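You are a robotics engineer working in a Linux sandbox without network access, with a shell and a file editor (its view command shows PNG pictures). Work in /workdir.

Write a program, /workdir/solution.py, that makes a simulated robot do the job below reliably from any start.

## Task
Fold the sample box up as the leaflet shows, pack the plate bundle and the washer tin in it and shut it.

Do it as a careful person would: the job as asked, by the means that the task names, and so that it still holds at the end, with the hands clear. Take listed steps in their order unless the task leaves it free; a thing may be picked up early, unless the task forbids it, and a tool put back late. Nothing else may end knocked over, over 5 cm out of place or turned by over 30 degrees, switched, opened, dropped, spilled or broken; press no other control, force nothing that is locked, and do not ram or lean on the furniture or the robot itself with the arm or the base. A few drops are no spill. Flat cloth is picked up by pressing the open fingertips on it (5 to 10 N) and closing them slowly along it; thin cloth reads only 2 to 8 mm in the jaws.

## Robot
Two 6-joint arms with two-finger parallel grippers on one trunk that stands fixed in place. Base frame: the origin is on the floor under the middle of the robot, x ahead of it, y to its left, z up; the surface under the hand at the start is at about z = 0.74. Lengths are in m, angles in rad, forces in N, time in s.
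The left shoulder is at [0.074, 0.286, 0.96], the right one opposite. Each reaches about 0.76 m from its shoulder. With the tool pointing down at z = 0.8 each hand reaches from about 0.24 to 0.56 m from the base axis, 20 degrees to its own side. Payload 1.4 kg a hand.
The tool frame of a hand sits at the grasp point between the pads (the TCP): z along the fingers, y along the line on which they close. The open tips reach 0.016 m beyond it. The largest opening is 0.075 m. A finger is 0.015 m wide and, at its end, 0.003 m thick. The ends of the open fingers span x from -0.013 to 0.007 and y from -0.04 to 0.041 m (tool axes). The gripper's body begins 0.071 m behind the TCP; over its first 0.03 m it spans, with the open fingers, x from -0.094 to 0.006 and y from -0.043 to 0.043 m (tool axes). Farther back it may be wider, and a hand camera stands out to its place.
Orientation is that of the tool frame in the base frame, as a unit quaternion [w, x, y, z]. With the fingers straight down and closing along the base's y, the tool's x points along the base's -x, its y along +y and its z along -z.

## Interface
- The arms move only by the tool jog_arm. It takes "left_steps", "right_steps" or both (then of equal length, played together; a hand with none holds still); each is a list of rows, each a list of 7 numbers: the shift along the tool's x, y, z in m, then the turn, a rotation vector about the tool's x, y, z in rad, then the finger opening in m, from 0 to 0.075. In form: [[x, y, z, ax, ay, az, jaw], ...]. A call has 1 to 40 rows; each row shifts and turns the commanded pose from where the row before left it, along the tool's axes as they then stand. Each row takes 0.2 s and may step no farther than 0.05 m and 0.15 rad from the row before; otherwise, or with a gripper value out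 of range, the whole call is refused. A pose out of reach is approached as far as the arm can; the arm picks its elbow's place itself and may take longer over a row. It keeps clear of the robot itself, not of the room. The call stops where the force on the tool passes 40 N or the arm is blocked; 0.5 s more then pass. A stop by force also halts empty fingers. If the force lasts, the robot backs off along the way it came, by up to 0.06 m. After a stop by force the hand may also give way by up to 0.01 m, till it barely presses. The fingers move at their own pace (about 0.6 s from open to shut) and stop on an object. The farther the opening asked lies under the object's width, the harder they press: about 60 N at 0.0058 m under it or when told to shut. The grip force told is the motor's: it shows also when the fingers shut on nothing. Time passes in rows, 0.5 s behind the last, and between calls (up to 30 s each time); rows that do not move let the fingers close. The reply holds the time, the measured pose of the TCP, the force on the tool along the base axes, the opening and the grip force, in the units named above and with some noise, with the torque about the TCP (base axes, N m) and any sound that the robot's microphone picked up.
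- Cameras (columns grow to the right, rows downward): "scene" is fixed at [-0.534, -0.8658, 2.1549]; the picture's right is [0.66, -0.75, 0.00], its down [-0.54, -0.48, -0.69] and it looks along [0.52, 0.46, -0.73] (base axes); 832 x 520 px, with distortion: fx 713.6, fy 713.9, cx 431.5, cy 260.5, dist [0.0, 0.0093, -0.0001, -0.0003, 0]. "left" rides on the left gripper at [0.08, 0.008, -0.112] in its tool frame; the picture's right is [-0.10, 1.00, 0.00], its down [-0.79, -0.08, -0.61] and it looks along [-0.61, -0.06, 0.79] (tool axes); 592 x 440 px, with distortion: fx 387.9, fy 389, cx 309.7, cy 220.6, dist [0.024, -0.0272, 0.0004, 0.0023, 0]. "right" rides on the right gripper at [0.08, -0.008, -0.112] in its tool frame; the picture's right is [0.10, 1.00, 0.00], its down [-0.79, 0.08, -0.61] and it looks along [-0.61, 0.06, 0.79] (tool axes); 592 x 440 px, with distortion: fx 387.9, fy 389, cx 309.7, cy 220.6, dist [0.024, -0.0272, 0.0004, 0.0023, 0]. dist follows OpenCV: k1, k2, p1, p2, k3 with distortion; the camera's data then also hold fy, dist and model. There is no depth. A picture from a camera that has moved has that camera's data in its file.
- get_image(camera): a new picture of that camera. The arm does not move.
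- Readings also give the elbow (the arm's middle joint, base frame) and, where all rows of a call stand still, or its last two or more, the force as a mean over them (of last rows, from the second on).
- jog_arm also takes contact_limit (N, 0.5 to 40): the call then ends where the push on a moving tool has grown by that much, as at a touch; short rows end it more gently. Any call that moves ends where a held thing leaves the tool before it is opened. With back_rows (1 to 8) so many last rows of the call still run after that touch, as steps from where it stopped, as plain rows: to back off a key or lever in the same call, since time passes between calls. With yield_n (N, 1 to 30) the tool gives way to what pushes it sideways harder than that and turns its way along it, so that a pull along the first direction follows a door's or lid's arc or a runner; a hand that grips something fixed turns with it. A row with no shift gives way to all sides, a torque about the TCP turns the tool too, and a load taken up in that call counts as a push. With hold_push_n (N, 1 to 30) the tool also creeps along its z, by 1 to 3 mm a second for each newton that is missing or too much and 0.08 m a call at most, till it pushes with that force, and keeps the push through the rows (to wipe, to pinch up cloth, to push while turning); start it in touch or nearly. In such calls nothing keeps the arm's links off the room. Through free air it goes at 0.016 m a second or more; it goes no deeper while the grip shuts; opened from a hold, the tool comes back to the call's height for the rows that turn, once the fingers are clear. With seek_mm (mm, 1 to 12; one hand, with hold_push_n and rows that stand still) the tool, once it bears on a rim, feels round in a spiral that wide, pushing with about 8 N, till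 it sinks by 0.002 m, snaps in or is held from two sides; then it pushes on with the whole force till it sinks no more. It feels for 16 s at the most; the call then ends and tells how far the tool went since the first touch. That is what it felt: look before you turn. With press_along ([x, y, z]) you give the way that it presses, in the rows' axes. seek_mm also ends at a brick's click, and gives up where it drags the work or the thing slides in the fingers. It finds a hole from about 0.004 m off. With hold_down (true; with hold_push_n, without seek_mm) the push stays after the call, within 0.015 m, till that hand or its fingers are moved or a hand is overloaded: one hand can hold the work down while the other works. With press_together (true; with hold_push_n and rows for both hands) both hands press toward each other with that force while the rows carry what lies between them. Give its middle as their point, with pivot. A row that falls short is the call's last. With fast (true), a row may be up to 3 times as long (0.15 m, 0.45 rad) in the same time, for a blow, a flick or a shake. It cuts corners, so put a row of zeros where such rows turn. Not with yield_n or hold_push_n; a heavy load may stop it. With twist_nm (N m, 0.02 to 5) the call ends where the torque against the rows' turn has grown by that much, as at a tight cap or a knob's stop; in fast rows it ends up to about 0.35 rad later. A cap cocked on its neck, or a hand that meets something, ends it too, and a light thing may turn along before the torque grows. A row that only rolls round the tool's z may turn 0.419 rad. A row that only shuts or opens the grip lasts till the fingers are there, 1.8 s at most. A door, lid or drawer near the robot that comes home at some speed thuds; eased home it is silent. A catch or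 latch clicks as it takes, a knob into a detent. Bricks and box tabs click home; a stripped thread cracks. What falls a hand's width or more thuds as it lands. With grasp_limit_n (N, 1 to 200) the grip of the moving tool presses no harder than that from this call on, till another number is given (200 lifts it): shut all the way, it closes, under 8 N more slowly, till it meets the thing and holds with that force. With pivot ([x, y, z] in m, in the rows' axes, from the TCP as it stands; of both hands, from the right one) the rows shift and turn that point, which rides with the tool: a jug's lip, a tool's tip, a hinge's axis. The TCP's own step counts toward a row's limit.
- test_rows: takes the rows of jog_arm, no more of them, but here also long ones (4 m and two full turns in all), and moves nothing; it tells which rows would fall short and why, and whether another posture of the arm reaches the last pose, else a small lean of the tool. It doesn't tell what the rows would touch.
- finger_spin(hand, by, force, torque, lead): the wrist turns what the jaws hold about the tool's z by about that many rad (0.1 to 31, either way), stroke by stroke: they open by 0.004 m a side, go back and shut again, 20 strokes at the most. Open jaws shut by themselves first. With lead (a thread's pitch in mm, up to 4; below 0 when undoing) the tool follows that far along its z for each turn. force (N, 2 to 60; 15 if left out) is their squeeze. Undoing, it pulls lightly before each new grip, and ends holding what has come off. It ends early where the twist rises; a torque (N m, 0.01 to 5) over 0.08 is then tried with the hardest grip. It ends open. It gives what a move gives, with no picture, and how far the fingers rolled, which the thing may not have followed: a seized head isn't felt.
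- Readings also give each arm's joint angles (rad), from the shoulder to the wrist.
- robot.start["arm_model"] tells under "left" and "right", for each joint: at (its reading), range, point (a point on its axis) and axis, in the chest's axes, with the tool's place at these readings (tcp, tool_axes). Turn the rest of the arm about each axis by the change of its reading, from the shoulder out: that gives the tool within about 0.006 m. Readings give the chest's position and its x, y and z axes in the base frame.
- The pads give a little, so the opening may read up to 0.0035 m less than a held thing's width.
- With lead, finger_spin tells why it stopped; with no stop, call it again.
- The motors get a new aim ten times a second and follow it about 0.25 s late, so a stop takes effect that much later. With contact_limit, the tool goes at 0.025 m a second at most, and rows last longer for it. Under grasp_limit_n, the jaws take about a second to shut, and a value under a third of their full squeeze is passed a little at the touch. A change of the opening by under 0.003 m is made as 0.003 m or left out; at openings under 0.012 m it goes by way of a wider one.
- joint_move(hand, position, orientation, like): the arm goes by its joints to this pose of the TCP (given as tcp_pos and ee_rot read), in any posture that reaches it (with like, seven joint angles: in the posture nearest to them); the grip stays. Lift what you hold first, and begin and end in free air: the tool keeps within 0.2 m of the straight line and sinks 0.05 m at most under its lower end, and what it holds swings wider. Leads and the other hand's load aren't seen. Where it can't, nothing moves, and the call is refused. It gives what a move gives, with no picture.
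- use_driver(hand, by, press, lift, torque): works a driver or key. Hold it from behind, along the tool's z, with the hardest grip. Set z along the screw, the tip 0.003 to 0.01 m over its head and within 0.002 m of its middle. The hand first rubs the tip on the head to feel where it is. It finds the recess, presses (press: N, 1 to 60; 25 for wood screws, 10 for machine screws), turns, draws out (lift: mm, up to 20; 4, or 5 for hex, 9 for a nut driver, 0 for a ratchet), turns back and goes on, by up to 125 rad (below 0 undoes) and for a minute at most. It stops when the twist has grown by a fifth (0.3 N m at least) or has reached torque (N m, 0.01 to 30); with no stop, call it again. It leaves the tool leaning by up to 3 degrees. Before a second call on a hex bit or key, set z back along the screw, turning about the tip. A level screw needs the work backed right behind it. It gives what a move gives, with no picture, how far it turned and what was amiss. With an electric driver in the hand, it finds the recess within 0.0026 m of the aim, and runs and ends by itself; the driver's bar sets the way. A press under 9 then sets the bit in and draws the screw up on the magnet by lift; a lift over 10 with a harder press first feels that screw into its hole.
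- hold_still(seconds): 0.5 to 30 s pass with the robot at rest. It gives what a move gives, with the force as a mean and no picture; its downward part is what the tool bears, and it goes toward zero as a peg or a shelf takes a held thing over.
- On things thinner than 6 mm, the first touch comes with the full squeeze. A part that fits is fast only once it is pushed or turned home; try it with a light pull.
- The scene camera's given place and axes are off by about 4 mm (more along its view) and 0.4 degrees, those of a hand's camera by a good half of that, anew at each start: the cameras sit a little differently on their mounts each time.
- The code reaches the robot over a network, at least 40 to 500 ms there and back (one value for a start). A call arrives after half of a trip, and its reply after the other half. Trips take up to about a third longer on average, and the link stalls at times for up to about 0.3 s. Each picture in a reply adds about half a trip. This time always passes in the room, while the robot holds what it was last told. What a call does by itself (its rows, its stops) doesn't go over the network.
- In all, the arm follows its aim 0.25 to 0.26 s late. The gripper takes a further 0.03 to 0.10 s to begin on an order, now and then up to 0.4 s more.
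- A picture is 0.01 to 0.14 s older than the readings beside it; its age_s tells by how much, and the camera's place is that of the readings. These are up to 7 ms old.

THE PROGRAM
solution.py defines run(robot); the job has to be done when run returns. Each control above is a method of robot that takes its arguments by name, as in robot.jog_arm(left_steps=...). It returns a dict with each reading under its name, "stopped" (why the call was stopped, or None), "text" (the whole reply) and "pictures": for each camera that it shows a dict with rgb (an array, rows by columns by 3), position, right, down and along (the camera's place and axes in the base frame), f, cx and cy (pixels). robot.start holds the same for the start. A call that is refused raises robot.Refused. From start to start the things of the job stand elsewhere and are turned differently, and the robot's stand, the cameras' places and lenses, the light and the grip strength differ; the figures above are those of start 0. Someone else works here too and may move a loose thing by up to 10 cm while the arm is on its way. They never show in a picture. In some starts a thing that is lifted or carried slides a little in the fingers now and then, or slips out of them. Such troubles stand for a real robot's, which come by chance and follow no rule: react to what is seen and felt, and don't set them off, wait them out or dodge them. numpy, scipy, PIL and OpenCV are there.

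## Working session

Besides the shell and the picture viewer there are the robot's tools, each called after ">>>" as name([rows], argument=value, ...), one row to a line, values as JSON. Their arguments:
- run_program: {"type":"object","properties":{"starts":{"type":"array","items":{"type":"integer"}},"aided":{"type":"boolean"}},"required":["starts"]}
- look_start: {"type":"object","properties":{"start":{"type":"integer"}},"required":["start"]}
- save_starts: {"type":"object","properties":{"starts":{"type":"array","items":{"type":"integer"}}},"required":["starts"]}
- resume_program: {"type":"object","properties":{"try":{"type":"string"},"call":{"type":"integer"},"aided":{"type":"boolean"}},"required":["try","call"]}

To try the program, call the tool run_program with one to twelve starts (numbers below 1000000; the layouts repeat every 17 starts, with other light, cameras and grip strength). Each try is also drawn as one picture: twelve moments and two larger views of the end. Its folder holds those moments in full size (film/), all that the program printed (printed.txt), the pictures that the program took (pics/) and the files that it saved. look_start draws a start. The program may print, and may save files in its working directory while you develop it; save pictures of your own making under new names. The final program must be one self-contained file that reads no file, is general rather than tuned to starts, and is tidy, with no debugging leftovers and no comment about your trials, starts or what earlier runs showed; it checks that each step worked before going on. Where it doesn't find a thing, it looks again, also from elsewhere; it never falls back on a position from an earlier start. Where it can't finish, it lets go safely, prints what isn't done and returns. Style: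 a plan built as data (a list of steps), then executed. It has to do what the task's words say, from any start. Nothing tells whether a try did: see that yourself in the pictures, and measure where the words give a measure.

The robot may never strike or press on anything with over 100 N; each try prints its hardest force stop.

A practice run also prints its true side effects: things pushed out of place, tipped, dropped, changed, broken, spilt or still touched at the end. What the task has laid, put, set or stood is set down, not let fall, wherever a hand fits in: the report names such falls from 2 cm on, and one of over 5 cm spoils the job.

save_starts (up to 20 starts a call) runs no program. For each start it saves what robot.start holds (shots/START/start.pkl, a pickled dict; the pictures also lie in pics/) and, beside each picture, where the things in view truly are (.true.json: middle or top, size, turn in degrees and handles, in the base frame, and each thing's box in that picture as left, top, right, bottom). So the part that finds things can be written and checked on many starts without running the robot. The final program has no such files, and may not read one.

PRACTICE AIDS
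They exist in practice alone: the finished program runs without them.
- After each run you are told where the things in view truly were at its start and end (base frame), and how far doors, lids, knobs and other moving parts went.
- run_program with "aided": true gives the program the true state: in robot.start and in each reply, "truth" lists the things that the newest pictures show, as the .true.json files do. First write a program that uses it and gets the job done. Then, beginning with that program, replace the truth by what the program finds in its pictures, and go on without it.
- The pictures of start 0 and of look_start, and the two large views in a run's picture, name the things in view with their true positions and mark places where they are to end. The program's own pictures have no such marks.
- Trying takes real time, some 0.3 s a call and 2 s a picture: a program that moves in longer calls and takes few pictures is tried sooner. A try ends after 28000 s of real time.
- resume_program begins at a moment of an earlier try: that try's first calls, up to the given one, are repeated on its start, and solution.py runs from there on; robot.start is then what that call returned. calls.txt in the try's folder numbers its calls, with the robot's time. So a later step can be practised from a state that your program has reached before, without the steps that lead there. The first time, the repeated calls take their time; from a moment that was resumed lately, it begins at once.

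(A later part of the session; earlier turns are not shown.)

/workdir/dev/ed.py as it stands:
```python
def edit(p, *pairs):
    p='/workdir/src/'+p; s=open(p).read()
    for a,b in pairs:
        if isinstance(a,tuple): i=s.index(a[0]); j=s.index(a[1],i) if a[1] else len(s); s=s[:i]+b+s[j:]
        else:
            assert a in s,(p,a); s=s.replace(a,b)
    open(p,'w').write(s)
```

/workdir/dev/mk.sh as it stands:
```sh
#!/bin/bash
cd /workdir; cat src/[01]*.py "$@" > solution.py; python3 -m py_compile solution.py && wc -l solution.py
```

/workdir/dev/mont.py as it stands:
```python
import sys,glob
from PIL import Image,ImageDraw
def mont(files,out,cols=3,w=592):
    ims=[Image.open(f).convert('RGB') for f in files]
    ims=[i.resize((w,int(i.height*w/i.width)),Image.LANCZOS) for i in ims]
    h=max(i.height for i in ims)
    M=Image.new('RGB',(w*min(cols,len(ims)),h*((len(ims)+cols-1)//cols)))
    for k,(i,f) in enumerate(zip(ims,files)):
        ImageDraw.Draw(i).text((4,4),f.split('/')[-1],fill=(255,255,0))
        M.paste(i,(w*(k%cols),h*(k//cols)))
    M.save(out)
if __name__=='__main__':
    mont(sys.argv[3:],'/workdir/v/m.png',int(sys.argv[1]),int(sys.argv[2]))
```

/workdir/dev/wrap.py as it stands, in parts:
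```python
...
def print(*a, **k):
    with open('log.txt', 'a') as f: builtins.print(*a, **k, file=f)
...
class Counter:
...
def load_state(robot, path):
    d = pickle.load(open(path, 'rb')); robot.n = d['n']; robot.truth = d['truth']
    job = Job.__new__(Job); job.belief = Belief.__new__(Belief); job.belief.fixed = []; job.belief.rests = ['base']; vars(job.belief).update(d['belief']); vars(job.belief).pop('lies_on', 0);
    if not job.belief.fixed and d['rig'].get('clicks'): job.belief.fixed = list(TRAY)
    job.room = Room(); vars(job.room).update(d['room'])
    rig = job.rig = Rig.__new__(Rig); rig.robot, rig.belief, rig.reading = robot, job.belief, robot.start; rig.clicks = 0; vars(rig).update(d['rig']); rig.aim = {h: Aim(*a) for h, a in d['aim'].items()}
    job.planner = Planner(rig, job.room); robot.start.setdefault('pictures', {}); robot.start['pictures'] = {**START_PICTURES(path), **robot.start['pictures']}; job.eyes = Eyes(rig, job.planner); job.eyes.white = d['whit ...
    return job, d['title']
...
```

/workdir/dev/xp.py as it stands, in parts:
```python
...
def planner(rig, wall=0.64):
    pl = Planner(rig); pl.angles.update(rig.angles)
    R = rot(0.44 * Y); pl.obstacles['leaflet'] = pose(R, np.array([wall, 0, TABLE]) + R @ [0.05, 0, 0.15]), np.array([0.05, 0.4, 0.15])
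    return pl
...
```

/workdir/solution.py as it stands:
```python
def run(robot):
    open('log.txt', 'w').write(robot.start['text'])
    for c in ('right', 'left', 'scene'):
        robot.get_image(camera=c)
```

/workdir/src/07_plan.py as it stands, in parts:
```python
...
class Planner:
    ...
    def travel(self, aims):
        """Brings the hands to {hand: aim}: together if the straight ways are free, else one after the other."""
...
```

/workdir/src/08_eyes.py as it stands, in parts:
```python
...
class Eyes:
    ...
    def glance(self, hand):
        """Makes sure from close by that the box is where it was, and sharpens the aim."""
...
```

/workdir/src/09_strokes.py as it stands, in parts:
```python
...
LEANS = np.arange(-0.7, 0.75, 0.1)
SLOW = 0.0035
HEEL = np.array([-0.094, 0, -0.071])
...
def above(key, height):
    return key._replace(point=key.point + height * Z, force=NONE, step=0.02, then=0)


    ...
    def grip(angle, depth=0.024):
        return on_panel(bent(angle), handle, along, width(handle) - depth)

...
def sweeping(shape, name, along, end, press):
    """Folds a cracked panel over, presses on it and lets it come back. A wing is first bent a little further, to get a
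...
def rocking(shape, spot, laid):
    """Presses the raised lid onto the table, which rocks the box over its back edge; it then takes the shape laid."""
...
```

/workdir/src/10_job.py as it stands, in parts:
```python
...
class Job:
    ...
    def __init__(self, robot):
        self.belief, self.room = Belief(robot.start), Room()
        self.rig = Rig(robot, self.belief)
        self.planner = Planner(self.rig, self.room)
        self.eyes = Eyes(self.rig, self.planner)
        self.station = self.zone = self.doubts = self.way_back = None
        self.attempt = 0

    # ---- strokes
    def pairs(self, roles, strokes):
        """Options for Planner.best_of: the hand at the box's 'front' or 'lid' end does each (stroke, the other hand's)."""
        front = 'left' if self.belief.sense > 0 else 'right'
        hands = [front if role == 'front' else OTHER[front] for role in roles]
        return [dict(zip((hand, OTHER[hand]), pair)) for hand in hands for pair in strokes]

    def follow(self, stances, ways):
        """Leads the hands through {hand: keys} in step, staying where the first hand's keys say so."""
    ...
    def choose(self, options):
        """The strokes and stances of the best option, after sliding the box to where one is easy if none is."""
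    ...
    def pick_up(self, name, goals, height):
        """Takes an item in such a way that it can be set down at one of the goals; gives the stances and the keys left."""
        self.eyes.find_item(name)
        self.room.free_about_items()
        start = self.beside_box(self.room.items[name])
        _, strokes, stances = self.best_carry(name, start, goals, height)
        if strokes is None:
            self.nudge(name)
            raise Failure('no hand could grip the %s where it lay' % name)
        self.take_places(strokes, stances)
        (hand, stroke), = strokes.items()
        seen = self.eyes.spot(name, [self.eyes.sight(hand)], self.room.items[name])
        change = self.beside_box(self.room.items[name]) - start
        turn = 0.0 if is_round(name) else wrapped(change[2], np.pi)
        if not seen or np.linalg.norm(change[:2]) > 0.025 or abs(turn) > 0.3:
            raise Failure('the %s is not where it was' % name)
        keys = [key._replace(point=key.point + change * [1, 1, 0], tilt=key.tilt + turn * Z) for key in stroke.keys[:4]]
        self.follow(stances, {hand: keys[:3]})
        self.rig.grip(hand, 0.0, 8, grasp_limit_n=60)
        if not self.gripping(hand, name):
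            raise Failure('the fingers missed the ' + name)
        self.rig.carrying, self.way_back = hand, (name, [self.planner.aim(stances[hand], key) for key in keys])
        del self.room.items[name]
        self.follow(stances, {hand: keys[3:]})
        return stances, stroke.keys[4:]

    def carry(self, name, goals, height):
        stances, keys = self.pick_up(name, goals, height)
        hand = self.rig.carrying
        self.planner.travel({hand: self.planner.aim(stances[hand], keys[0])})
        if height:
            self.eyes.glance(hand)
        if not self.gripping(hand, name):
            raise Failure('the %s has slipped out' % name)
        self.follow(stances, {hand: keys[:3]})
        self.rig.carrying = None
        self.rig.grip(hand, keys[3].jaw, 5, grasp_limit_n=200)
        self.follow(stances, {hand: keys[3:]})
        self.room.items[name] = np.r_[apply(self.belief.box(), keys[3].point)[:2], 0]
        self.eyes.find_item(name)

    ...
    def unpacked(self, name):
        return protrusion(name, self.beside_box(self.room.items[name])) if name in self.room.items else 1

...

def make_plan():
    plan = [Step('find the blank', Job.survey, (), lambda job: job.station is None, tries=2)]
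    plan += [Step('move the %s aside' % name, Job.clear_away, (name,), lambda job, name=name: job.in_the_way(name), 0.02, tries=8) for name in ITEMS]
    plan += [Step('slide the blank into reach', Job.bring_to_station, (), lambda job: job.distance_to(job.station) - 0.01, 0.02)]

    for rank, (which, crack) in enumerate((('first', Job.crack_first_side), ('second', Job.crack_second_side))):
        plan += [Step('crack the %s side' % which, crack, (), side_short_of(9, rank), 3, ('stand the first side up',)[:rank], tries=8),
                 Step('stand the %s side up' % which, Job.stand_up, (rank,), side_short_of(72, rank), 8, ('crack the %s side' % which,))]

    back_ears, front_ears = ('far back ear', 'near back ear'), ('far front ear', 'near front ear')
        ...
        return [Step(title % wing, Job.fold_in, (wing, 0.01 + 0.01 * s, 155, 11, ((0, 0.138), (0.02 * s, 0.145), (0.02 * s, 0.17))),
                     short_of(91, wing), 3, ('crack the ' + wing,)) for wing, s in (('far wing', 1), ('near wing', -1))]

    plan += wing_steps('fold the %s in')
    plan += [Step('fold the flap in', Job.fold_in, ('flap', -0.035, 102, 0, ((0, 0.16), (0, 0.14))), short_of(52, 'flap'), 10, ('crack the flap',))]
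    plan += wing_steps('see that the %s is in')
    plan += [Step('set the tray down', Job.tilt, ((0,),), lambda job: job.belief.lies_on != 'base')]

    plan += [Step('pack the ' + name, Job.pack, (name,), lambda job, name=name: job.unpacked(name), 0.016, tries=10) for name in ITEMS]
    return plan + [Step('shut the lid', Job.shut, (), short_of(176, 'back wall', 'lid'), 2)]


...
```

>>> resume_program(try="120_start103", call=254)

```text
start 103: the program ran to its end; ended at 831 s after 3 calls; force stops 1, the hardest at 40 N; side effects: none; picture: runs/123_start103/film.png
truly, at the start (base frame, m): sample box middle [0.411, 0.174, 0.741], turned 177.0 degrees; plate bundle middle [0.301, -0.339, 0.748], turned 134.0 degrees; sample box inside top [0.411, 0.172, 0.743], turned 177.0 degrees; washer tin middle [0.417, -0.276, 0.748], turned -96.0 degrees; sample box right back ear middle [0.292, 0.072, 0.741], turned to 0.0 degrees (shut 90.0, open 0.0); sample box right side middle [0.297, 0.179, 0.741], turned to -0.0 degrees (shut 90.0, open 0.0); sample box back wall middle [0.406, 0.065, 0.741], turned to -0.0 degrees (shut 90.0, open 0.0); sample box right lid wing middle [0.298, -0.038, 0.741], turned to 0.0 degrees (shut 90.0, open 0.0); sample box lid middle [0.401, -0.039, 0.741], turned to 0.0 degrees (shut 90.0, open 0.0); sample box right front ear middle [0.302, 0.287, 0.741], turned to -0.0 degrees (shut 90.0, open 0.0); sample box lid flap middle [0.396, -0.138, 0.741], turned to 0.0 degrees (shut 90.0, open 0.0); sample box front wall middle [0.416, 0.283, 0.741], turned to -0.0 degrees (shut 90.0, open 0.0); sample box left back ear middle [0.52, 0.062, 0.741], turned to 0.0 degrees (shut 90.0, open 0.0); sample box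 left side middle [0.525, 0.169, 0.741], turned to -0.0 degrees (shut 90.0, open 0.0); sample box wall top middle [0.417, 0.314, 0.741], turned to -0.0 degrees (shut 90.0, open 0.0); sample box left lid wing middle [0.504, -0.047, 0.741], turned to 0.0 degrees (shut 90.0, open 0.0)
truly, at the end (base frame, m): sample box middle [0.405, 0.082, 0.785], turned -180.0 degrees; sample box right lid wing middle [0.303, -0.122, 0.745], turned to 10.5 degrees (shut 90.0, open 0.0); sample box back wall middle [0.406, -0.015, 0.742], turned to 32.8 degrees (shut 90.0, open 0.0); sample box left back ear middle [0.463, -0.001, 0.765], turned to 85.1 degrees (shut 90.0, open 0.0); sample box lid middle [0.406, -0.119, 0.742], turned to -0.3 degrees (shut 90.0, open 0.0); sample box right back ear middle [0.348, 0.001, 0.766], turned to 89.5 degrees (shut 90.0, open 0.0); sample box left lid wing middle [0.483, -0.122, 0.762], turned to 103.2 degrees (shut 90.0, open 0.0); sample box left side middle [0.492, 0.067, 0.809], turned to 89.7 degrees (shut 90.0, open 0.0); sample box lid flap middle [0.406, -0.218, 0.745], turned to 8.0 degrees (shut 90.0, open 0.0); sample box right side middle [0.319, 0.067, 0.809], turned to 89.9 degrees (shut 90.0, open 0.0); sample box inner wall middle [0.405, 0.13, 0.849], turned to 89.7 degrees (shut 90.0, open 0.0); sample box wall top middle [0.405, 0.118, 0.874], turned to 89.6 degrees (shut 90.0, open 0.0); sample box front wall middle [0.405, 0.136, 0.853], turned to 89.5 degrees (shut 90.0, open 0.0); folding leaflet middle [0.683, 0.025, 0.873], turned -98.0 degrees
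truly, parts that move: sample box right back ear turns from 90 (shut) to 0 (open) degrees: 0 at the start, 0 to 89.5 on the way, 89.5 at the end; sample box right side turns from 90 (shut) to 0 (open) degrees: -0 at the start, -0 to 89.9 on the way, 89.9 at the end; sample box back wall turns from 90 (shut) to 0 (open) degrees: -0 at the start, -0 to 32.8 on the way, 32.8 at the end; sample box right lid wing turns from 90 (shut) to 0 (open) degrees: 0 at the start, 0 to 10.5 on the way, 10.5 at the end; sample box lid turns from 90 (shut) to 0 (open) degrees: 0 at the start, -0.3 to 0.1 on the way, -0.3 at the end; sample box right front ear turns from 90 (shut) to 0 (open) degrees: -0 at the start, -0 to 89.6 on the way, 89.6 at the end; sample box lid flap turns from 90 (shut) to 0 (open) degrees: 0 at the start, 0 to 8 on the way, 8 at the end; sample box front wall turns from 90 (shut) to 0 (open) degrees: -0 at the start, -0 to 89.5 on the way, 89.5 at the end
```

```bash
cd /workdir; cut -c1-400 runs/123_start103/log.txt; P=runs/123_start103/pics; python3 dev/mont.py 3 600 $(ls $P/*.png | tail -3)
```

```text
time: 829.4
left_tcp_pos: [0.4227, -0.064, 0.7644]
left_ee_rot: [0.13, 0.025, 0.991, -0.013]
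left_contact_force: [-0.1, -0.5, -0.1]
left_torque: [0.01, -0.01, -0.02]
left_grip_width: 0.0351
left_finger_force: 0.0
left_joint angles: [0.784, 1.093, 0.0, 1.011, 0.829, 1.731, 0.716]
left_elbow: [0.2399, 0.1211, 1.0819]
right_tcp_pos: [0.2799, -0.1319, 0.7619]
right_ee_rot: [0.318, -0.642, 0.671, 0.191]
right_contact_force: [0.0, 0.5, 0.1]
right_torque: [-0.03, 0.03, -0.02]
right_grip_width: 0.0449
right_finger_force: 0.1
right_joint angles: [0.445, 0.271, 0.0, 2.791, -0.475, 1.021, -0.922]
right_elbow: [0.142, -0.261, 1.2141]
right joints allow a turn about the tool's z of: [1.222, -1.047]
chest position: [-0.0001, 0.0002, 0.9601]
chest axes: [[1.0, 0.0, 0.0], [0.0, 1.0, 0.0], [0.0, 0.0, 1.0]]
stops so far: 1, the hardest at 40 N
stopped in row 8 (right hand): the force on the tool passed its limit at 40 N (the readings are from after the stop); the commanded pose is now the measured one
```

View /workdir/v/m.png

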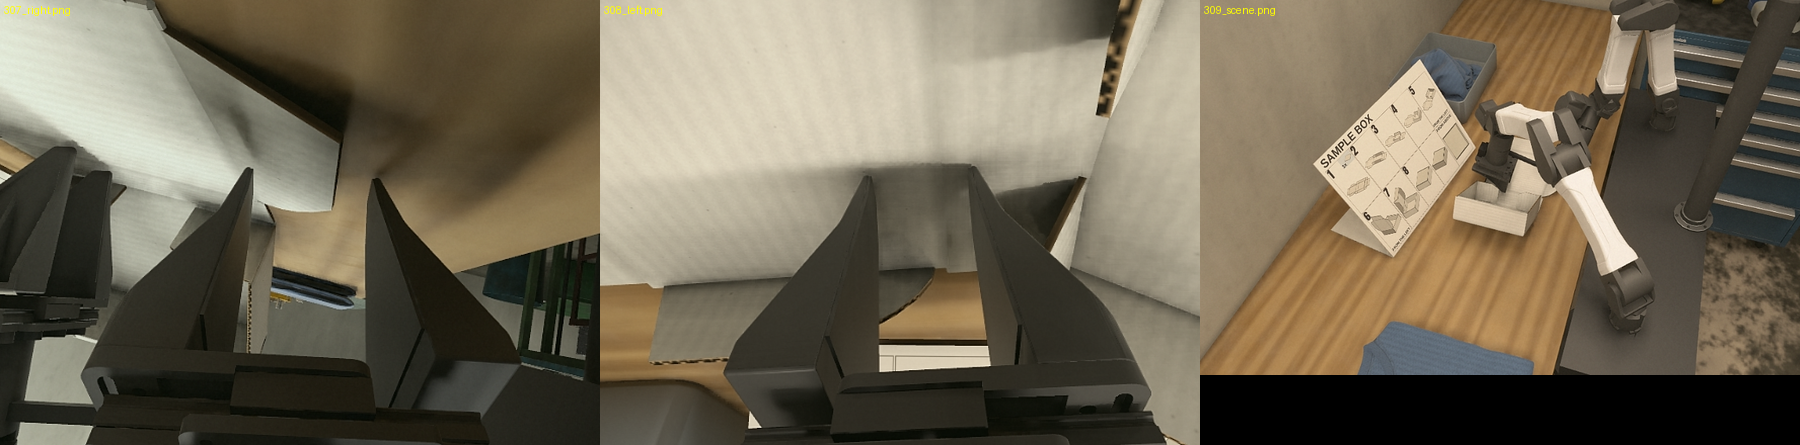

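```bash
cd /workdir; cat > dev/x.py <<'EOF'
def run(robot):
    job, _ = load_state(Counter(robot), '/workdir/runs/120_start103/state0248.pkl')
    belief = job.belief; name, s = 'near wing', -1
    laid = {**belief.shape, 'held': 'back wall', 'lid': 0}
    holds = [rocking(belief.shape, spot, {**laid, name: 155}) for spot in ((0.02 * s, 0.145),)]
    strokes, stances = job.choose(job.pairs(('lid',), [(sweeping(laid, name, 0, 155, 11), hold) for hold in holds]))
    (hand, stroke), (other, hold) = strokes.items()
    belief.rests = ['back wall']
    job.planner.travel({hand: job.planner.aim(stances[hand], stroke.keys[0])})
    job.eyes.glance(hand)
    k = stroke.keys
    for step, low, slow in ((0.016, 0.01, 0.0035), (0.021, 0.01, 0.0035), (0.011, 0.01, 0.0035), (0.016, 0.012, 0.0025)):
        for dz in (-0.001, 0, 0.001, 0.002):
            print('=== step', step, low, slow, dz)
            try: job.follow(stances, {hand: [k[0], above(k[2], low + dz)._replace(step=step), above(k[2], dz)._replace(step=slow)]})
            except Failure as e: print('STOP'); job.rig.aim[hand] = job.planner.aim(stances[hand], above(k[2], 0.003))
            job.follow(stances, {hand: k[:1]})
EOF
dev/mk.sh dev/wrap.py dev/x.py
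```

```text
2480 solution.py
```

>>> resume_program(try="120_start103", call=248)

```text
start 103: the program ran to its end; ended at 881 s after 36 calls; force stops 1, the hardest at 40 N; side effects: none; picture: runs/124_start103/film.png
truly, at the start (base frame, m): sample box middle [0.411, 0.174, 0.741], turned 177.0 degrees; plate bundle middle [0.301, -0.339, 0.748], turned 134.0 degrees; sample box inside top [0.411, 0.172, 0.743], turned 177.0 degrees; washer tin middle [0.417, -0.276, 0.748], turned -96.0 degrees; sample box right back ear middle [0.292, 0.072, 0.741], turned to 0.0 degrees (shut 90.0, open 0.0); sample box right side middle [0.297, 0.179, 0.741], turned to -0.0 degrees (shut 90.0, open 0.0); sample box back wall middle [0.406, 0.065, 0.741], turned to -0.0 degrees (shut 90.0, open 0.0); sample box right lid wing middle [0.298, -0.038, 0.741], turned to 0.0 degrees (shut 90.0, open 0.0); sample box lid middle [0.401, -0.039, 0.741], turned to 0.0 degrees (shut 90.0, open 0.0); sample box right front ear middle [0.302, 0.287, 0.741], turned to -0.0 degrees (shut 90.0, open 0.0); sample box lid flap middle [0.396, -0.138, 0.741], turned to 0.0 degrees (shut 90.0, open 0.0); sample box front wall middle [0.416, 0.283, 0.741], turned to -0.0 degrees (shut 90.0, open 0.0); sample box left back ear middle [0.52, 0.062, 0.741], turned to 0.0 degrees (shut 90.0, open 0.0); sample box left side middle [0.525, 0.169, 0.741], turned to -0.0 degrees (shut 90.0, open 0.0); sample box wall top middle [0.417, 0.314, 0.741], turned to -0.0 degrees (shut 90.0, open 0.0); sample box left lid wing middle [0.504, -0.047, 0.741], turned to 0.0 degrees (shut 90.0, open 0.0)
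truly, at the end (base frame, m): sample box middle [0.405, 0.082, 0.785], turned -180.0 degrees; sample box inside top [0.405, 0.08, 0.786], turned -180.0 degrees; sample box right lid wing middle [0.303, -0.122, 0.745], turned to 10.5 degrees (shut 90.0, open 0.0); sample box right front ear middle [0.348, 0.133, 0.851], turned to 89.6 degrees (shut 90.0, open 0.0); sample box lid middle [0.406, -0.119, 0.742], turned to -0.3 degrees (shut 90.0, open 0.0); sample box right side middle [0.319, 0.067, 0.809], turned to 89.9 degrees (shut 90.0, open 0.0); sample box wall top middle [0.405, 0.118, 0.874], turned to 89.6 degrees (shut 90.0, open 0.0); sample box right back ear middle [0.348, 0.001, 0.766], turned to 89.5 degrees (shut 90.0, open 0.0); sample box front wall middle [0.405, 0.136, 0.853], turned to 89.5 degrees (shut 90.0, open 0.0); sample box inner wall middle [0.405, 0.13, 0.849], turned to 89.7 degrees (shut 90.0, open 0.0); sample box lid flap middle [0.406, -0.218, 0.745], turned to 8.0 degrees (shut 90.0, open 0.0); sample box back wall middle [0.406, -0.015, 0.742], turned to 32.8 degrees (shut 90.0, open 0.0); sample box left lid wing middle [0.483, -0.122, 0.762], turned to 103.2 degrees (shut 90.0, open 0.0); sample box left front ear middle [0.463, 0.133, 0.851], turned to 89.6 degrees (shut 90.0, open 0.0); sample box left back ear middle [0.463, -0.001, 0.765], turned to 85.1 degrees (shut 90.0, open 0.0); sample box left side middle [0.492, 0.067, 0.809], turned to 89.7 degrees (shut 90.0, open 0.0)
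truly, parts that move: sample box right back ear turns from 90 (shut) to 0 (open) degrees: 0 at the start, 0 to 89.5 on the way, 89.5 at the end; sample box right side turns from 90 (shut) to 0 (open) degrees: -0 at the start, -0 to 89.9 on the way, 89.9 at the end; sample box back wall turns from 90 (shut) to 0 (open) degrees: -0 at the start, -0 to 32.8 on the way, 32.8 at the end; sample box right lid wing turns from 90 (shut) to 0 (open) degrees: 0 at the start, 0 to 10.5 on the way, 10.5 at the end; sample box lid turns from 90 (shut) to 0 (open) degrees: 0 at the start, -0.3 to 0 on the way, -0.3 at the end; sample box right front ear turns from 90 (shut) to 0 (open) degrees: -0 at the start, -0 to 89.6 on the way, 89.6 at the end; sample box lid flap turns from 90 (shut) to 0 (open) degrees: 0 at the start, 0 to 8 on the way, 8 at the end; sample box front wall turns from 90 (shut) to 0 (open) degrees: -0 at the start, -0 to 89.5 on the way, 89.5 at the end
```

```bash
cd /workdir; grep -v "71\.[0-9]\]" runs/124_start103/log.txt | cut -c1-110 | paste -sd' ' | sed 's/===/\n/g' | sed -E 's/ +/ /g; s/aim [^]]*]//' | cut -c1-130
```

```text
 plan cost 1.6 option 0 of 1 {'r': ([-0.06, -0.64, -0.76], [0.08, 0.76, -0.64]), 'l': ([-0.2, 0.0, -0.98], fit #250 r 84/117 [0.3 
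 step 0.016 0.01 0.0035 -0.001 #251 r  miss [1.2 1.1 3.8] F [ 2.8 5. 12.6] w45.2 
 step 0.016 0.01 0.0035 0 #253 r  miss [0.7 2.4 2.7] F [ 2.6 5.7 10.6] w45.2 
 step 0.016 0.01 0.0035 0.001 #255 r  miss [1.3 3.2 1.7] F [ 3.8 4.5 10.1] w45.2 
 step 0.016 0.01 0.0035 0.002 #257 r  miss [1.5 1.7 0.7] F [3.4 4.1 8.6] w45.2 
 step 0.021 0.01 0.0035 -0.001 #259 r  miss [1.4 0.9 3.6] F [ 2.7 6. 11.9] w45.2 
 step 0.021 0.01 0.0035 0 #261 r  miss [1.2 2.1 2.7] F [ 2.8 6.5 11.4] w45.2 
 step 0.021 0.01 0.0035 0.001 !! #263 stopped in row 7 (right hand): the force on the tool passed its limit at 40 N (the readings 
 step 0.021 0.01 0.0035 0.002 #267 r  miss [1.6 1.5 0.7] F [2.9 2.6 8.1] w45.2 
 step 0.011 0.01 0.0035 -0.001 #269 r  miss [1.7 0.1 3.6] F [ 3.6 7.1 13.1] w45.2 
 step 0.011 0.01 0.0035 0 #271 r  miss [2.9 0.9 2.5] F [ 3.9 4.9 11. ] w45.2 
 step 0.011 0.01 0.0035 0.001 #273 r  miss [2. 1.2 1.7] F [ 2.2 6.1 10.1] w45.2 
 step 0.011 0.01 0.0035 0.002 #275 r  miss [1.8 0.9 0.9] F [1.1 3.2 5.7] w45.2 
 step 0.016 0.012 0.0025 -0.001 #277 r  miss [2.1 2.2 3.6] F [ 3.9 6. 13.9] w45.2 
 step 0.016 0.012 0.0025 0 #279 r  miss [3.5 1.9 2.7] F [ 4.2 5. 13.2] w45.2 
 step 0.016 0.012 0.0025 0.001 #281 r  miss [2.8 1.8 1.8] F [ 4. 6.2 12.3] w45.2 
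 step 0.016 0.012 0.0025 0.002 #283 r  miss [2.1 2.7 1. ] F [1.5 3. 6. ] w45.2
```

```bash
cd /workdir; sed -n 1,58p src/01_kin.py; cat src/08_eyes.py
```

```text
import re
from collections import namedtuple
from contextlib import suppress
from copy import deepcopy
from itertools import product

import cv2
import numpy as np
from scipy.ndimage import distance_transform_edt, map_coordinates
from scipy.spatial.transform import Rotation

X, Y, Z = np.eye(3)
NONE = np.zeros(3)
TABLE = 0.74


class Failure(Exception):
    """A step did not work."""


# ---------------------------------------------------------------- poses

def unit(v):
    v = np.asarray(v, float)
    return v / (np.linalg.norm(v, axis=-1, keepdims=True) + 1e-12)


def rot(v):
    """Rotation matrices of rotation vectors."""
    v = np.asarray(v, float)
    a = np.linalg.norm(v, axis=-1)[..., None, None] + 1e-12
    K = np.zeros(v.shape[:-1] + (3, 3))
    K[..., 2, 1], K[..., 0, 2], K[..., 1, 0] = v[..., 0], v[..., 1], v[..., 2]
    K = (K - np.swapaxes(K, -1, -2)) / a
    return np.eye(3) + np.sin(a) * K + (1 - np.cos(a)) * K @ K


def rotvec(R):
    return Rotation.from_matrix(R).as_rotvec()


def pose(R=np.eye(3), p=np.zeros(3)):
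    R, p = np.asarray(R, float), np.asarray(p, float)
    T = np.zeros(np.broadcast_shapes(R.shape[:-2], p.shape[:-1]) + (4, 4))
    T[..., :3, :3], T[..., :3, 3], T[..., 3, 3] = R, p, 1
    return T


def inv(T):
    R = np.swapaxes(T[..., :3, :3], -1, -2)
    return pose(R, -(R @ T[..., :3, 3:])[..., 0])


def apply(T, P):
    """Points P (n x 3, or one) carried by the pose or poses T."""
    P = np.asarray(P, float)
    out = np.atleast_2d(P) @ np.swapaxes(T[..., :3, :3], -1, -2) + T[..., None, :3, 3]
    return out[..., 0, :] if P.ndim == 1 else out


# ---------------------------------------------------------------- looking
# Views are given as for the left hand: the way from the thing to the camera, the distance, and the tool's lean and cant.

SEARCHES = [{h: (np.array([x, y * SIDE[h], TABLE]), (azimuth, 0.42, 0, 0)) for h in SIDE}
            for x, y, azimuth in ((0.37, 0.3, 3.6), (0.38, 0.08, 1.9), (0.3, 0.28, 1.9), (0.52, 0.25, 2.6), (0.32, 0.12, 3.0), (0.42, 0.46, 3.6))]
CALIBRATIONS = [(1.6, 0.3, 0.45, 0.0), (1.3, 0.33, -0.3, 0.1), (2.9, 0.3, 0.1, 0.4), (4.6, 0.3, 0.4, 0.0)]
WATCHES = grid(np.arange(0.9, 4.7, 0.4), (0.28, 0.37), (-0.25, 0.05, 0.35), [0])
WATCHING_JAW = 0.012
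EITHER_WAY = ['base', 'back wall']


def carried_by(names, lies_on='base'):
    """The panels that move when these creases bend."""
    if lies_on in names:
        return carried_by(set(names) - {lies_on}) + [name for name in PANELS if name not in carried_by([lies_on])]
    names = list(names)
    for name in CREASES:
        if PANELS[name].parent in names:
            names.append(name)
    return names


def groups(names):
    """Creases that give way together go by one name."""
    heads = {'front wall' if name in FRONT else 'back wall' if name == 'lid' else name for name in names}
    return [name for name in CREASES if name in heads]


def angle_choices(group):
    """The angles that the creases of a group may have."""
    if group == 'front wall':
        wall, top, share = grid(np.arange(0, 95, 7.5), np.arange(0, 95, 15), (0.15, 0.6, 1)).T
        return dict(zip(FRONT, np.unique([wall, top, top * share], axis=1)))
    if group == 'back wall':
        return dict(zip(('back wall', 'lid'), grid(np.arange(0, 95, 3.0), np.arange(0, 100, 6.0)).T))
    return {group: np.arange(-45 if group.endswith(' ear') else -6, 135, 3.0)}


def likeliest_shape(views, expected, order, one_by_one):
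    """Finds groups of creases in turn among all the angles they may have, if one by one at first without those to come.
    Gives the score, the angles, and the least margin by which a group beat all that are unlike it."""
    angles, margins, score = {}, {}, 0.0
    for number, group in enumerate(order * min(len(order), 2)):
        choices = angle_choices(group)
        scores = shape_scores(views, {**expected, **angles}, choices, carried_by(order[number + 1:] * one_by_one))
        scores -= sum(1.5 * np.minimum(np.abs(a - expected[name]) / 30, 1) for name, a in {**angles, **choices}.items())
        score, best = scores.max(), {name: a[scores.argmax()] for name, a in choices.items()}
        margins[group] = score - scores[sum(np.abs(a - best[name]) for name, a in choices.items()) > 14 * len(best)].max()
        angles.update(best)
    return score, angles, min(margins.values(), default=np.inf)


def item_view(place):
    return {'left' if place[1] > 0 else 'right': (np.r_[place[:2], TABLE], (2.4, 0.33, 0.3, 0))}


def fits(fit, share):
    return fit is not None and fit.found.sum() >= max(20, share * fit.shown.sum())


class Eyes:
    """Keeps the belief and the map up with what the hands' cameras see."""

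    def __init__(self, rig, planner):
        self.rig, self.belief, self.planner, self.room = rig, rig.belief, planner, planner.room
        self.white, self.blind = {}, {h: Blind(rig.robot.start['pictures'][h], self.belief.lens(h), WATCHING_JAW) for h in SIDE}

    def sight(self, hand):
        picture = self.rig.robot.get_image(camera=hand)['pictures'][hand]
        if hand not in self.white:
            self.white[hand] = white_of(picture)
        hiding = self.planner.resting(OTHER[hand])
        if self.rig.carrying == hand:
            hiding = np.vstack([hiding, placed(self.rig.tool(hand), row_of_balls([-0.016, 0, 0.01], [0.016, 0, 0.01], 0.025, 0.025, 3))])
        return Sight(self.belief, hand, picture, self.white[hand], self.rig.opening(hand), hiding)

    def visit(self, views):
        """Takes a picture for each of {hand: (point, view)}."""
        aims = {}
        for hand, view in views.items():
            aims[hand] = self.planner.viewpoint(hand, *view, aims.get(OTHER[hand]))
        self.planner.travel(aims)
        return [self.sight(hand) for hand in views]

    def box_ends(self):
        """The end of the box that is each hand's."""
        lid = apply(panel_poses(self.belief.shape)['lid'], [0, 0.21, 0])
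        return dict(zip(SIDE, sorted(apply(self.belief.box(), np.array([[0, -0.05, 0.01], lid * [1, 0.9, 0.6]])), key=lambda p: -p[1])))

    def watch(self, names, known):
        """Takes the two pictures that add most to what is known of each panel, above all of these."""
        belief, aims, poses = self.belief, {}, panel_poses(self.belief.shape)
        weights = np.where(np.isin(list(PANELS), carried_by(names, belief.lies_on)), 2.0, 0.6) + 5 * np.isin(list(PANELS), names)
        middle = np.mean([apply(poses[name], np.r_[PANELS[name].outline.mean(0), 0]) for name in names or ['base']], 0)
        for hand, end in sorted(self.box_ends().items(), key=lambda pair: np.linalg.norm(pair[1] - apply(belief.box(), middle))):
            targets = np.repeat([end, apply(belief.box(), middle)], len(WATCHES), 0)
            T, q, cost = self.planner.viewpoints(hand, targets, np.tile(WATCHES, (2, 1)), WATCHING_JAW, aims.get(OTHER[hand]))
            cost += 0.3 * np.linalg.norm(q - self.rig.q[hand], axis=1)
            free = np.argsort(cost)[:80]
            gains = telling_edges(self.blind[hand], inv(T[free] @ belief.lens(hand)) @ belief.box(), belief.shape)
            best = (cost[free] + np.exp(-(known + gains) / 8) @ weights).argmin()
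            aims[hand] = Aim(T[free[best]], WATCHING_JAW) if cost[free[best]] < IMPOSSIBLE else PARK[hand]
            known += gains[best]
        self.planner.travel(aims)
        return [self.sight(hand) for hand in aims]

    def fit(self, sight, unsure=()):
        self.belief.move_on(sight.hand, sight.q)
        return fit_box(sight, carried_by(unsure, self.belief.lies_on))

    def register(self, sight, share=0.55):
        """Learns from a picture, if the box's edges in it fit."""
        fit = self.fit(sight)
        if fits(fit, share):
            self.belief.learn(self.belief.difference(sight.hand, sight.q, fit.view, fit.creases), fit.information)
        return fit

    def agreement(self, sights, strictness=1):
        """Learns from the pictures; gives the edge points found in them less so many times those missed."""
        return sum((1 + strictness) * fit.found.sum() - strictness * fit.shown.sum() for fit in map(self.register, sights) if fit)

    def likeliest(self, trial, guesses):
        """Tries each guess from the present belief. Gives what the trial gave for the best one, and the belief that it left."""
        before, outcomes = deepcopy(vars(self.belief)), []
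        for guess in guesses:
            outcomes.append((*trial(guess), deepcopy(vars(self.belief))))
            vars(self.belief).update(deepcopy(before))
        return max(outcomes, key=lambda outcome: outcome[0])

    def find_blank(self, sights):
        """Tries the best match of each picture, either way round, on all the pictures."""
        def trial(guess):
            _, place, first = guess
            self.belief.sense = -np.sign(np.cos(place[2]))
            self.belief.place(place, 0.05, 0.1)
            return self.agreement(sorted(sights, key=lambda sight: sight is not first), 2),

        pattern = box_pattern(sights[0], inv(sights[0].camera()) @ on_table([0.4, 0.1, np.pi]), 0.014)
        places = grid(np.arange(0.2, 0.6, 0.015), np.arange(-0.3, 0.36, 0.015), np.arange(-1.57, 1.57, 0.07))
        guesses = [(*best_place(sight, pattern, places + turn * Z), sight) for sight in sights for turn in (0, np.pi)]
        score, state = self.likeliest(trial, sorted(guesses, key=lambda guess: -guess[0])[:6])
        if score > 150:
            vars(self.belief).update(state)
        return score > 150

    def spot(self, name, sights, near=None):
        place = spot_item(name, sights, near)
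        if place is not None:
            self.room.items[name] = place
        return place is not None

    def survey(self):
        """Finds the blank and the items, maps the table, and learns the arms' errors from views of the blank."""
        sights, found = self.visit(SEARCHES[0]), False
        for views in SEARCHES[1:]:
            sights += self.visit(views)
            for sight in sights[:4] if len(sights) == 4 else ():
                learn_finger_ends(self.belief, sight.hand, sight.picture, self.rig.opening(sight.hand))
            found = found or self.find_blank(sights)
            if all([self.spot(name, sights) for name in ITEMS]) and found:
                break
        if not found:
            raise Failure('the blank is not to be seen')
        self.room.draw(sights, self.belief.box())
        for view in CALIBRATIONS:
            for sight in self.visit({hand: (end, view) for hand, end in self.box_ends().items()}):
                learn_finger_ends(self.belief, sight.hand, sight.picture, self.rig.opening(sight.hand))
                self.register(sight)
                sights.append(sight)
        for name, place in list(self.room.items.items()):
            sights += self.visit(item_view(place))
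            self.spot(name, sights, place)
        self.room.draw(sights, self.belief.box())

    def find_item(self, name):
        """Looks for an item where it was, then all over the table."""
        near = self.room.items.pop(name, None)
        views = [] if near is None else [item_view(near)]
        if not any(self.spot(name, self.visit(view)) for view in views + SEARCHES):
            raise Failure('the %s is not to be seen' % name)

    def follow_box(self, sights, unsure):
        """Takes the box to be elsewhere if its outline shows better there; tells whether it does."""
        places = np.vstack([self.belief.x[:3], around(self.belief.x[:3], 0.13, 0.008, 0.5, 0.04)])
        scores = sum(sight.match(box_pattern(sight, sight.view(), 0.008, carried_by(unsure, self.belief.lies_on)), places) for sight in sights)
        self.belief.place(places[scores.argmax()], 0.008, 0.03)
        return scores.max() > scores[0] + 0.1

    def scan(self, views, names):
        """Finds creases anew; tells whether they were plain to see."""
        order = groups(names)
        _, angles, margin = max((likeliest_shape(views, self.belief.shape, order, way) for way in (False, True)[:len(order) or 1]), key=lambda b: b[0])
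        self.belief.assume(angles)
        return margin > 4

    def amiss(self, views):
        """The creases whose panels do not show where they are believed to be."""
        plainly, seen = np.swapaxes([evidence(sight, view, self.belief.shape) for sight, view in views.items()], 0, 1) * EDGE_CUT
        shown, seen = plainly.sum(0) @ OWNED, (plainly * seen).sum(0) @ OWNED
        return [name for name, should, does in zip(PANELS, shown, seen) if should > 8 and does < 0.35 * should and name in CREASES]

    def make_out(self, sights, unsure, rest, moved):
        """Fits the box, resting on this panel, to the pictures: first its sure panels, then the unsure creases and any
        that prove amiss. Gives a score, the creases that were in doubt, and whether they were plain to see."""
        self.belief.rests = [rest]
        if moved and not self.follow_box(sights, groups(unsure)):
            return 0, unsure, False
        views = {sight: fit.view for sight in sights for fit in [self.fit(sight, groups(unsure))] if fits(fit, 0.4)}
        if not views:
            return 0, unsure, False
        plain = self.scan(views, unsure)
        amiss = set(self.amiss(views)) - unsure - set(self.belief.fixed)
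        if amiss:
            plain = self.scan(views, unsure | amiss)
        return self.agreement(sights), unsure | amiss, plain

    def look(self, unsure=()):
        """Looks at the box with both hands and finds the unsure creases anew, from more sides till they are plain to see."""
        belief = self.belief
        belief.loosen(0.003, 0.02, 0.03)
        before, sights, known = deepcopy(vars(belief)), [], np.zeros(len(PANELS))
        unsure = {*unsure, *belief.rests[1:]} - set(belief.fixed)
        for last in (False, False, True):
            sights += self.watch(list(unsure), known)
            vars(belief).update(deepcopy(before))
            score, doubted, plain, state = self.likeliest(lambda guess: self.make_out(sights, unsure, *guess), product(belief.rests, (False, True)))
            if score > 15:
                vars(belief).update(state)
                unsure = doubted
                if plain or last:
                    return
        if belief.fixed:
            belief.rests = EITHER_WAY
        raise Failure('the box is not to be made out')

    def glance(self, hand):
        """Makes sure from close by that the box is where it was, and sharpens the aim."""
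        self.belief.loosen(0.0005, 0.002)
        sight = self.sight(hand)
        if not fits(self.register(sight, 0.6), 0.5):
            plainly, seen = evidence(sight, sight.view(), self.belief.shape)
            if plainly.sum() > 45 and plainly @ seen < 0.55 * plainly.sum():
                raise Failure('the box is not where it was')
```

```bash
cd /workdir; cat > /tmp/e.py <<'EOF'
from ed import edit
edit('01_kin.py', ("import re\nfrom collections", '''"""Folds the sample box up, packs the plate bundle and the washer tin in it and shuts it.

The job is a list of steps (make_plan). A step is made of strokes: keys in the box's frame, for which a planner chooses
the hands and their stances. The hands' cameras fit a model of the card to their pictures, to find the box and the
angle of each crease, to learn the arms' errors, and to check each step before the next.
"""
import re
from collections'''))
edit('09_strokes.py', ("SLOW = 0.0035", "SLOW = 0.0025"))
edit('10_job.py',
("""        self.attempt = 0
""", """        self.attempt, self.not_set_down = 0, set()
"""),
("""        del self.room.items[name]
""", """        del self.room.items[name]
        self.not_set_down.add(name)
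"""),
("""        self.rig.carrying = None
        self.rig.grip(hand, keys[3].jaw""", """        self.rig.carrying = None
        self.not_set_down.remove(name)
        self.rig.grip(hand, keys[3].jaw"""),
("""def make_plan():
""", """def short_of_packed(name):
    \"\"\"An item that has fallen into the tray is taken up and set down again, if that can be done.\"\"\"
    return lambda job: max(job.unpacked(name), 0.005 * (name in job.not_set_down))


def make_plan():
"""),
("(name,), lambda job, name=name: job.unpacked(name), 0.016, tries=10)", "(name,), short_of_packed(name), 0.016, tries=10)"))
EOF
cd dev; PYTHONPATH=$PYTHONPATH:. python3 /tmp/e.py; cd ..; sed -i "s/job.tows = 0;/job.not_set_down = set();/" dev/wrap.py; grep -n "not_set_down" src/* | cut -c1-140; cat src/03_card.py | sed -n 1,116p
```

```text
src/10_job.py:28:        self.attempt, self.not_set_down = 0, set()
src/10_job.py:336:        self.not_set_down.add(name)
src/10_job.py:350:        self.not_set_down.remove(name)
src/10_job.py:475:    return lambda job: max(job.unpacked(name), 0.005 * (name in job.not_set_down))


# ---------------------------------------------------------------- the box
# Its frame has the origin in the middle of the base, y toward the lid and x toward the robot.

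CARD = 0.003
Panel = namedtuple('Panel', 'parent hinge out outline')


def flat_blank():
    """Each panel with a point of its crease, the way from there to its far edge, and its outline (drawn in mm)."""
    def both(half):
        return half + [(-x, y) for x, y in half[::-1]]

    drawn = {'base': (None, (0, 0), (0, 1), both([(86.5, -81.6), (86.5, 81.6)])),
             'front wall': ('base', (0, -81.6), (0, -1), both([(87.5, -81.6), (87.5, -136.7)])),
             'wall top': ('front wall', (0, -136.7), (0, -1), both([(86, -136.7), (84.6, -143.3)])),
             'inner wall': ('wall top', (0, -143.3), (0, -1), both([(84.6, -143.3), (81.3, -198.2), (65, -198.2),
                                                                    (62.5, -201.5), (33.5, -201.5), (31, -198.2)])),
             'back wall': ('base', (0, 81.6), (0, 1), both([(83.3, 81.6), (83.3, 136.6)])),
             'lid': ('back wall', (0, 136.6), (0, 1), both([(83.3, 136.6), (83.3, 289.6)])),
             'flap': ('lid', (0, 289.6), (0, 1), both([(77.5, 289.6), (66, 336)]))}
    side = [(86.5, -78.2), (141.8, -78.2), (141.8, 78.2), (86.5, 78.2)]
    wing = [(82.2, 143.5), (90, 145), (98, 150.5), (108, 159), (116, 170), (129.5, 194), (129.5, 265), (82.2, 282.5)]
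    ear = [(89.5, 78.2), (89.5, 138.3), (131, 138.3), (140.3, 119.5), (140.3, 78.2)]
    for s, which in ((1, 'near'), (-1, 'far')):
        drawn[which + ' side'] = 'base', (86.5 * s, 0), (s, 0), np.multiply(side, (s, 1))
        drawn[which + ' wing'] = 'lid', (82.2 * s, 213), (s, 0), np.multiply(wing, (s, 1))
        for e, end in ((-1, 'front'), (1, 'back')):
            drawn['%s %s ear' % (which, end)] = which + ' side', (114.9 * s, 78.2 * e), (0, e), np.multiply(ear, (s, e))
    return {name: Panel(parent, np.r_[np.array(hinge) / 1000, CARD / 2], np.r_[out, 0.0], np.array(outline) / 1000)
            for name, (parent, hinge, out, outline) in drawn.items()}


PANELS = flat_blank()
CREASES = list(PANELS)[1:]
FRONT = ('front wall', 'wall top', 'inner wall')
SIDES = ('far side', 'near side')
TRAY = FRONT + SIDES + ('near front ear', 'far front ear')


def crease_axis(name):
    return np.cross(PANELS[name].out, Z)


def width(name):
    panel = PANELS[name]
    return 0.057 if name == 'inner wall' else ((panel.outline - panel.hinge[:2]) @ panel.out[:2]).max()


def bending(name, degrees):
    R = rot(np.radians(degrees)[..., None] * crease_axis(name))
    return pose(R, PANELS[name].hinge - R @ PANELS[name].hinge)


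def panel_poses(shape):
    """For each panel, what carries its points from the flat blank to the box folded by {crease: degrees}. The panel
    named under 'held' stays where it lay, unless all is carried on by a pose under 'moved'."""
    poses = {'base': np.eye(4)}
    for name in CREASES:
        poses[name] = poses[PANELS[name].parent] @ bending(name, shape[name])
    back = shape.get('moved', np.eye(4)) @ inv(poses[shape['held']])
    return {name: back @ T for name, T in poses.items()}


def stacked_poses(shape):
    return np.stack(np.broadcast_arrays(*panel_poses(shape).values()), -3)


def panel_blocks(box, shape):
    blocks = []
    for name, T in panel_poses(shape).items():
        low, high = PANELS[name].outline.min(0), PANELS[name].outline.max(0)
        blocks.append((box @ T @ pose(p=np.r_[(low + high) / 2, CARD / 2]), np.r_[(high - low) / 2, CARD / 2]))
    return blocks


def blank_drawing():
    """The flat blank at 0.5 mm a cell, each panel filled with its number."""
    drawing = np.full((1400, 1400), -1, np.int32)
    for number, panel in enumerate(PANELS.values()):
        cv2.fillPoly(drawing, [np.round(panel.outline * 2000 + 700).astype(np.int32)], number)
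    return drawing


DRAWING = blank_drawing()


def panel_at(points):
    cells = np.clip(points[..., :2] * 2000 + 700.5, 0, 1399).astype(int)
    return DRAWING[cells[..., 1], cells[..., 0]]


def outline_points(step):
    """Points along all panels' outlines: where, which way is out, whose they are, and which panel lies beyond (-1 for none)."""
    found = []
    for number, panel in enumerate(PANELS.values()):
        corners, following = panel.outline, np.roll(panel.outline, -1, 0)
        sense = np.sign((corners[:, 0] * following[:, 1] - corners[:, 1] * following[:, 0]).sum())
        for a, b in zip(corners, following):
            count = int(np.linalg.norm(b - a) / step)
            out = sense * np.cross(np.r_[unit(b - a), 0], Z)
            found += [(np.r_[a + (b - a) * (i + 0.5) / count, CARD / 2], out, number) for i in range(count)]
    points, outs, owners = (np.array(column) for column in zip(*found))
    return points, outs, owners, panel_at(points + 0.001 * outs)


EDGE, EDGE_OUT, EDGE_OWNER, EDGE_BEYOND = outline_points(0.007)
EDGE_CUT, EDGE_CREASE = EDGE_BEYOND < 0, np.maximum(EDGE_OWNER, EDGE_BEYOND) - 1
OWNED = np.eye(len(PANELS))[EDGE_OWNER]
EDGE_LEVER = ((EDGE - OWNED @ [panel.hinge for panel in PANELS.values()]) * (OWNED @ [panel.out for panel in PANELS.values()])).sum(-1)


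def box_outline(shape):
    """The outline points of the folded box, in its frame."""
    return (stacked_poses(shape)[EDGE_OWNER] @ np.c_[EDGE, np.ones(len(EDGE))][..., None])[:, :3, 0]
```

```bash
cd /workdir; dev/mk.sh; python3 -m pyflakes solution.py 2>&1 | head; grep -n -i -E "\btrial|\bstart [0-9]|debug|pickle|open\(|imwrite|truth|earlier run|layout|TODO" solution.py | cut -c1-160; awk 'length>170' solution.py | wc -l
```

```text
2319 solution.py
python3.13: No module named pyflakes
1329:    def likeliest(self, trial, guesses):
1330:        """Tries each guess from the present belief. Gives what the trial gave for the best one, and the belief that it left."""
1333:            outcomes.append((*trial(guess), deepcopy(vars(self.belief))))
1339:        def trial(guess):
1348:        score, state = self.likeliest(trial, sorted(guesses, key=lambda guess: -guess[0])[:6])
0
```

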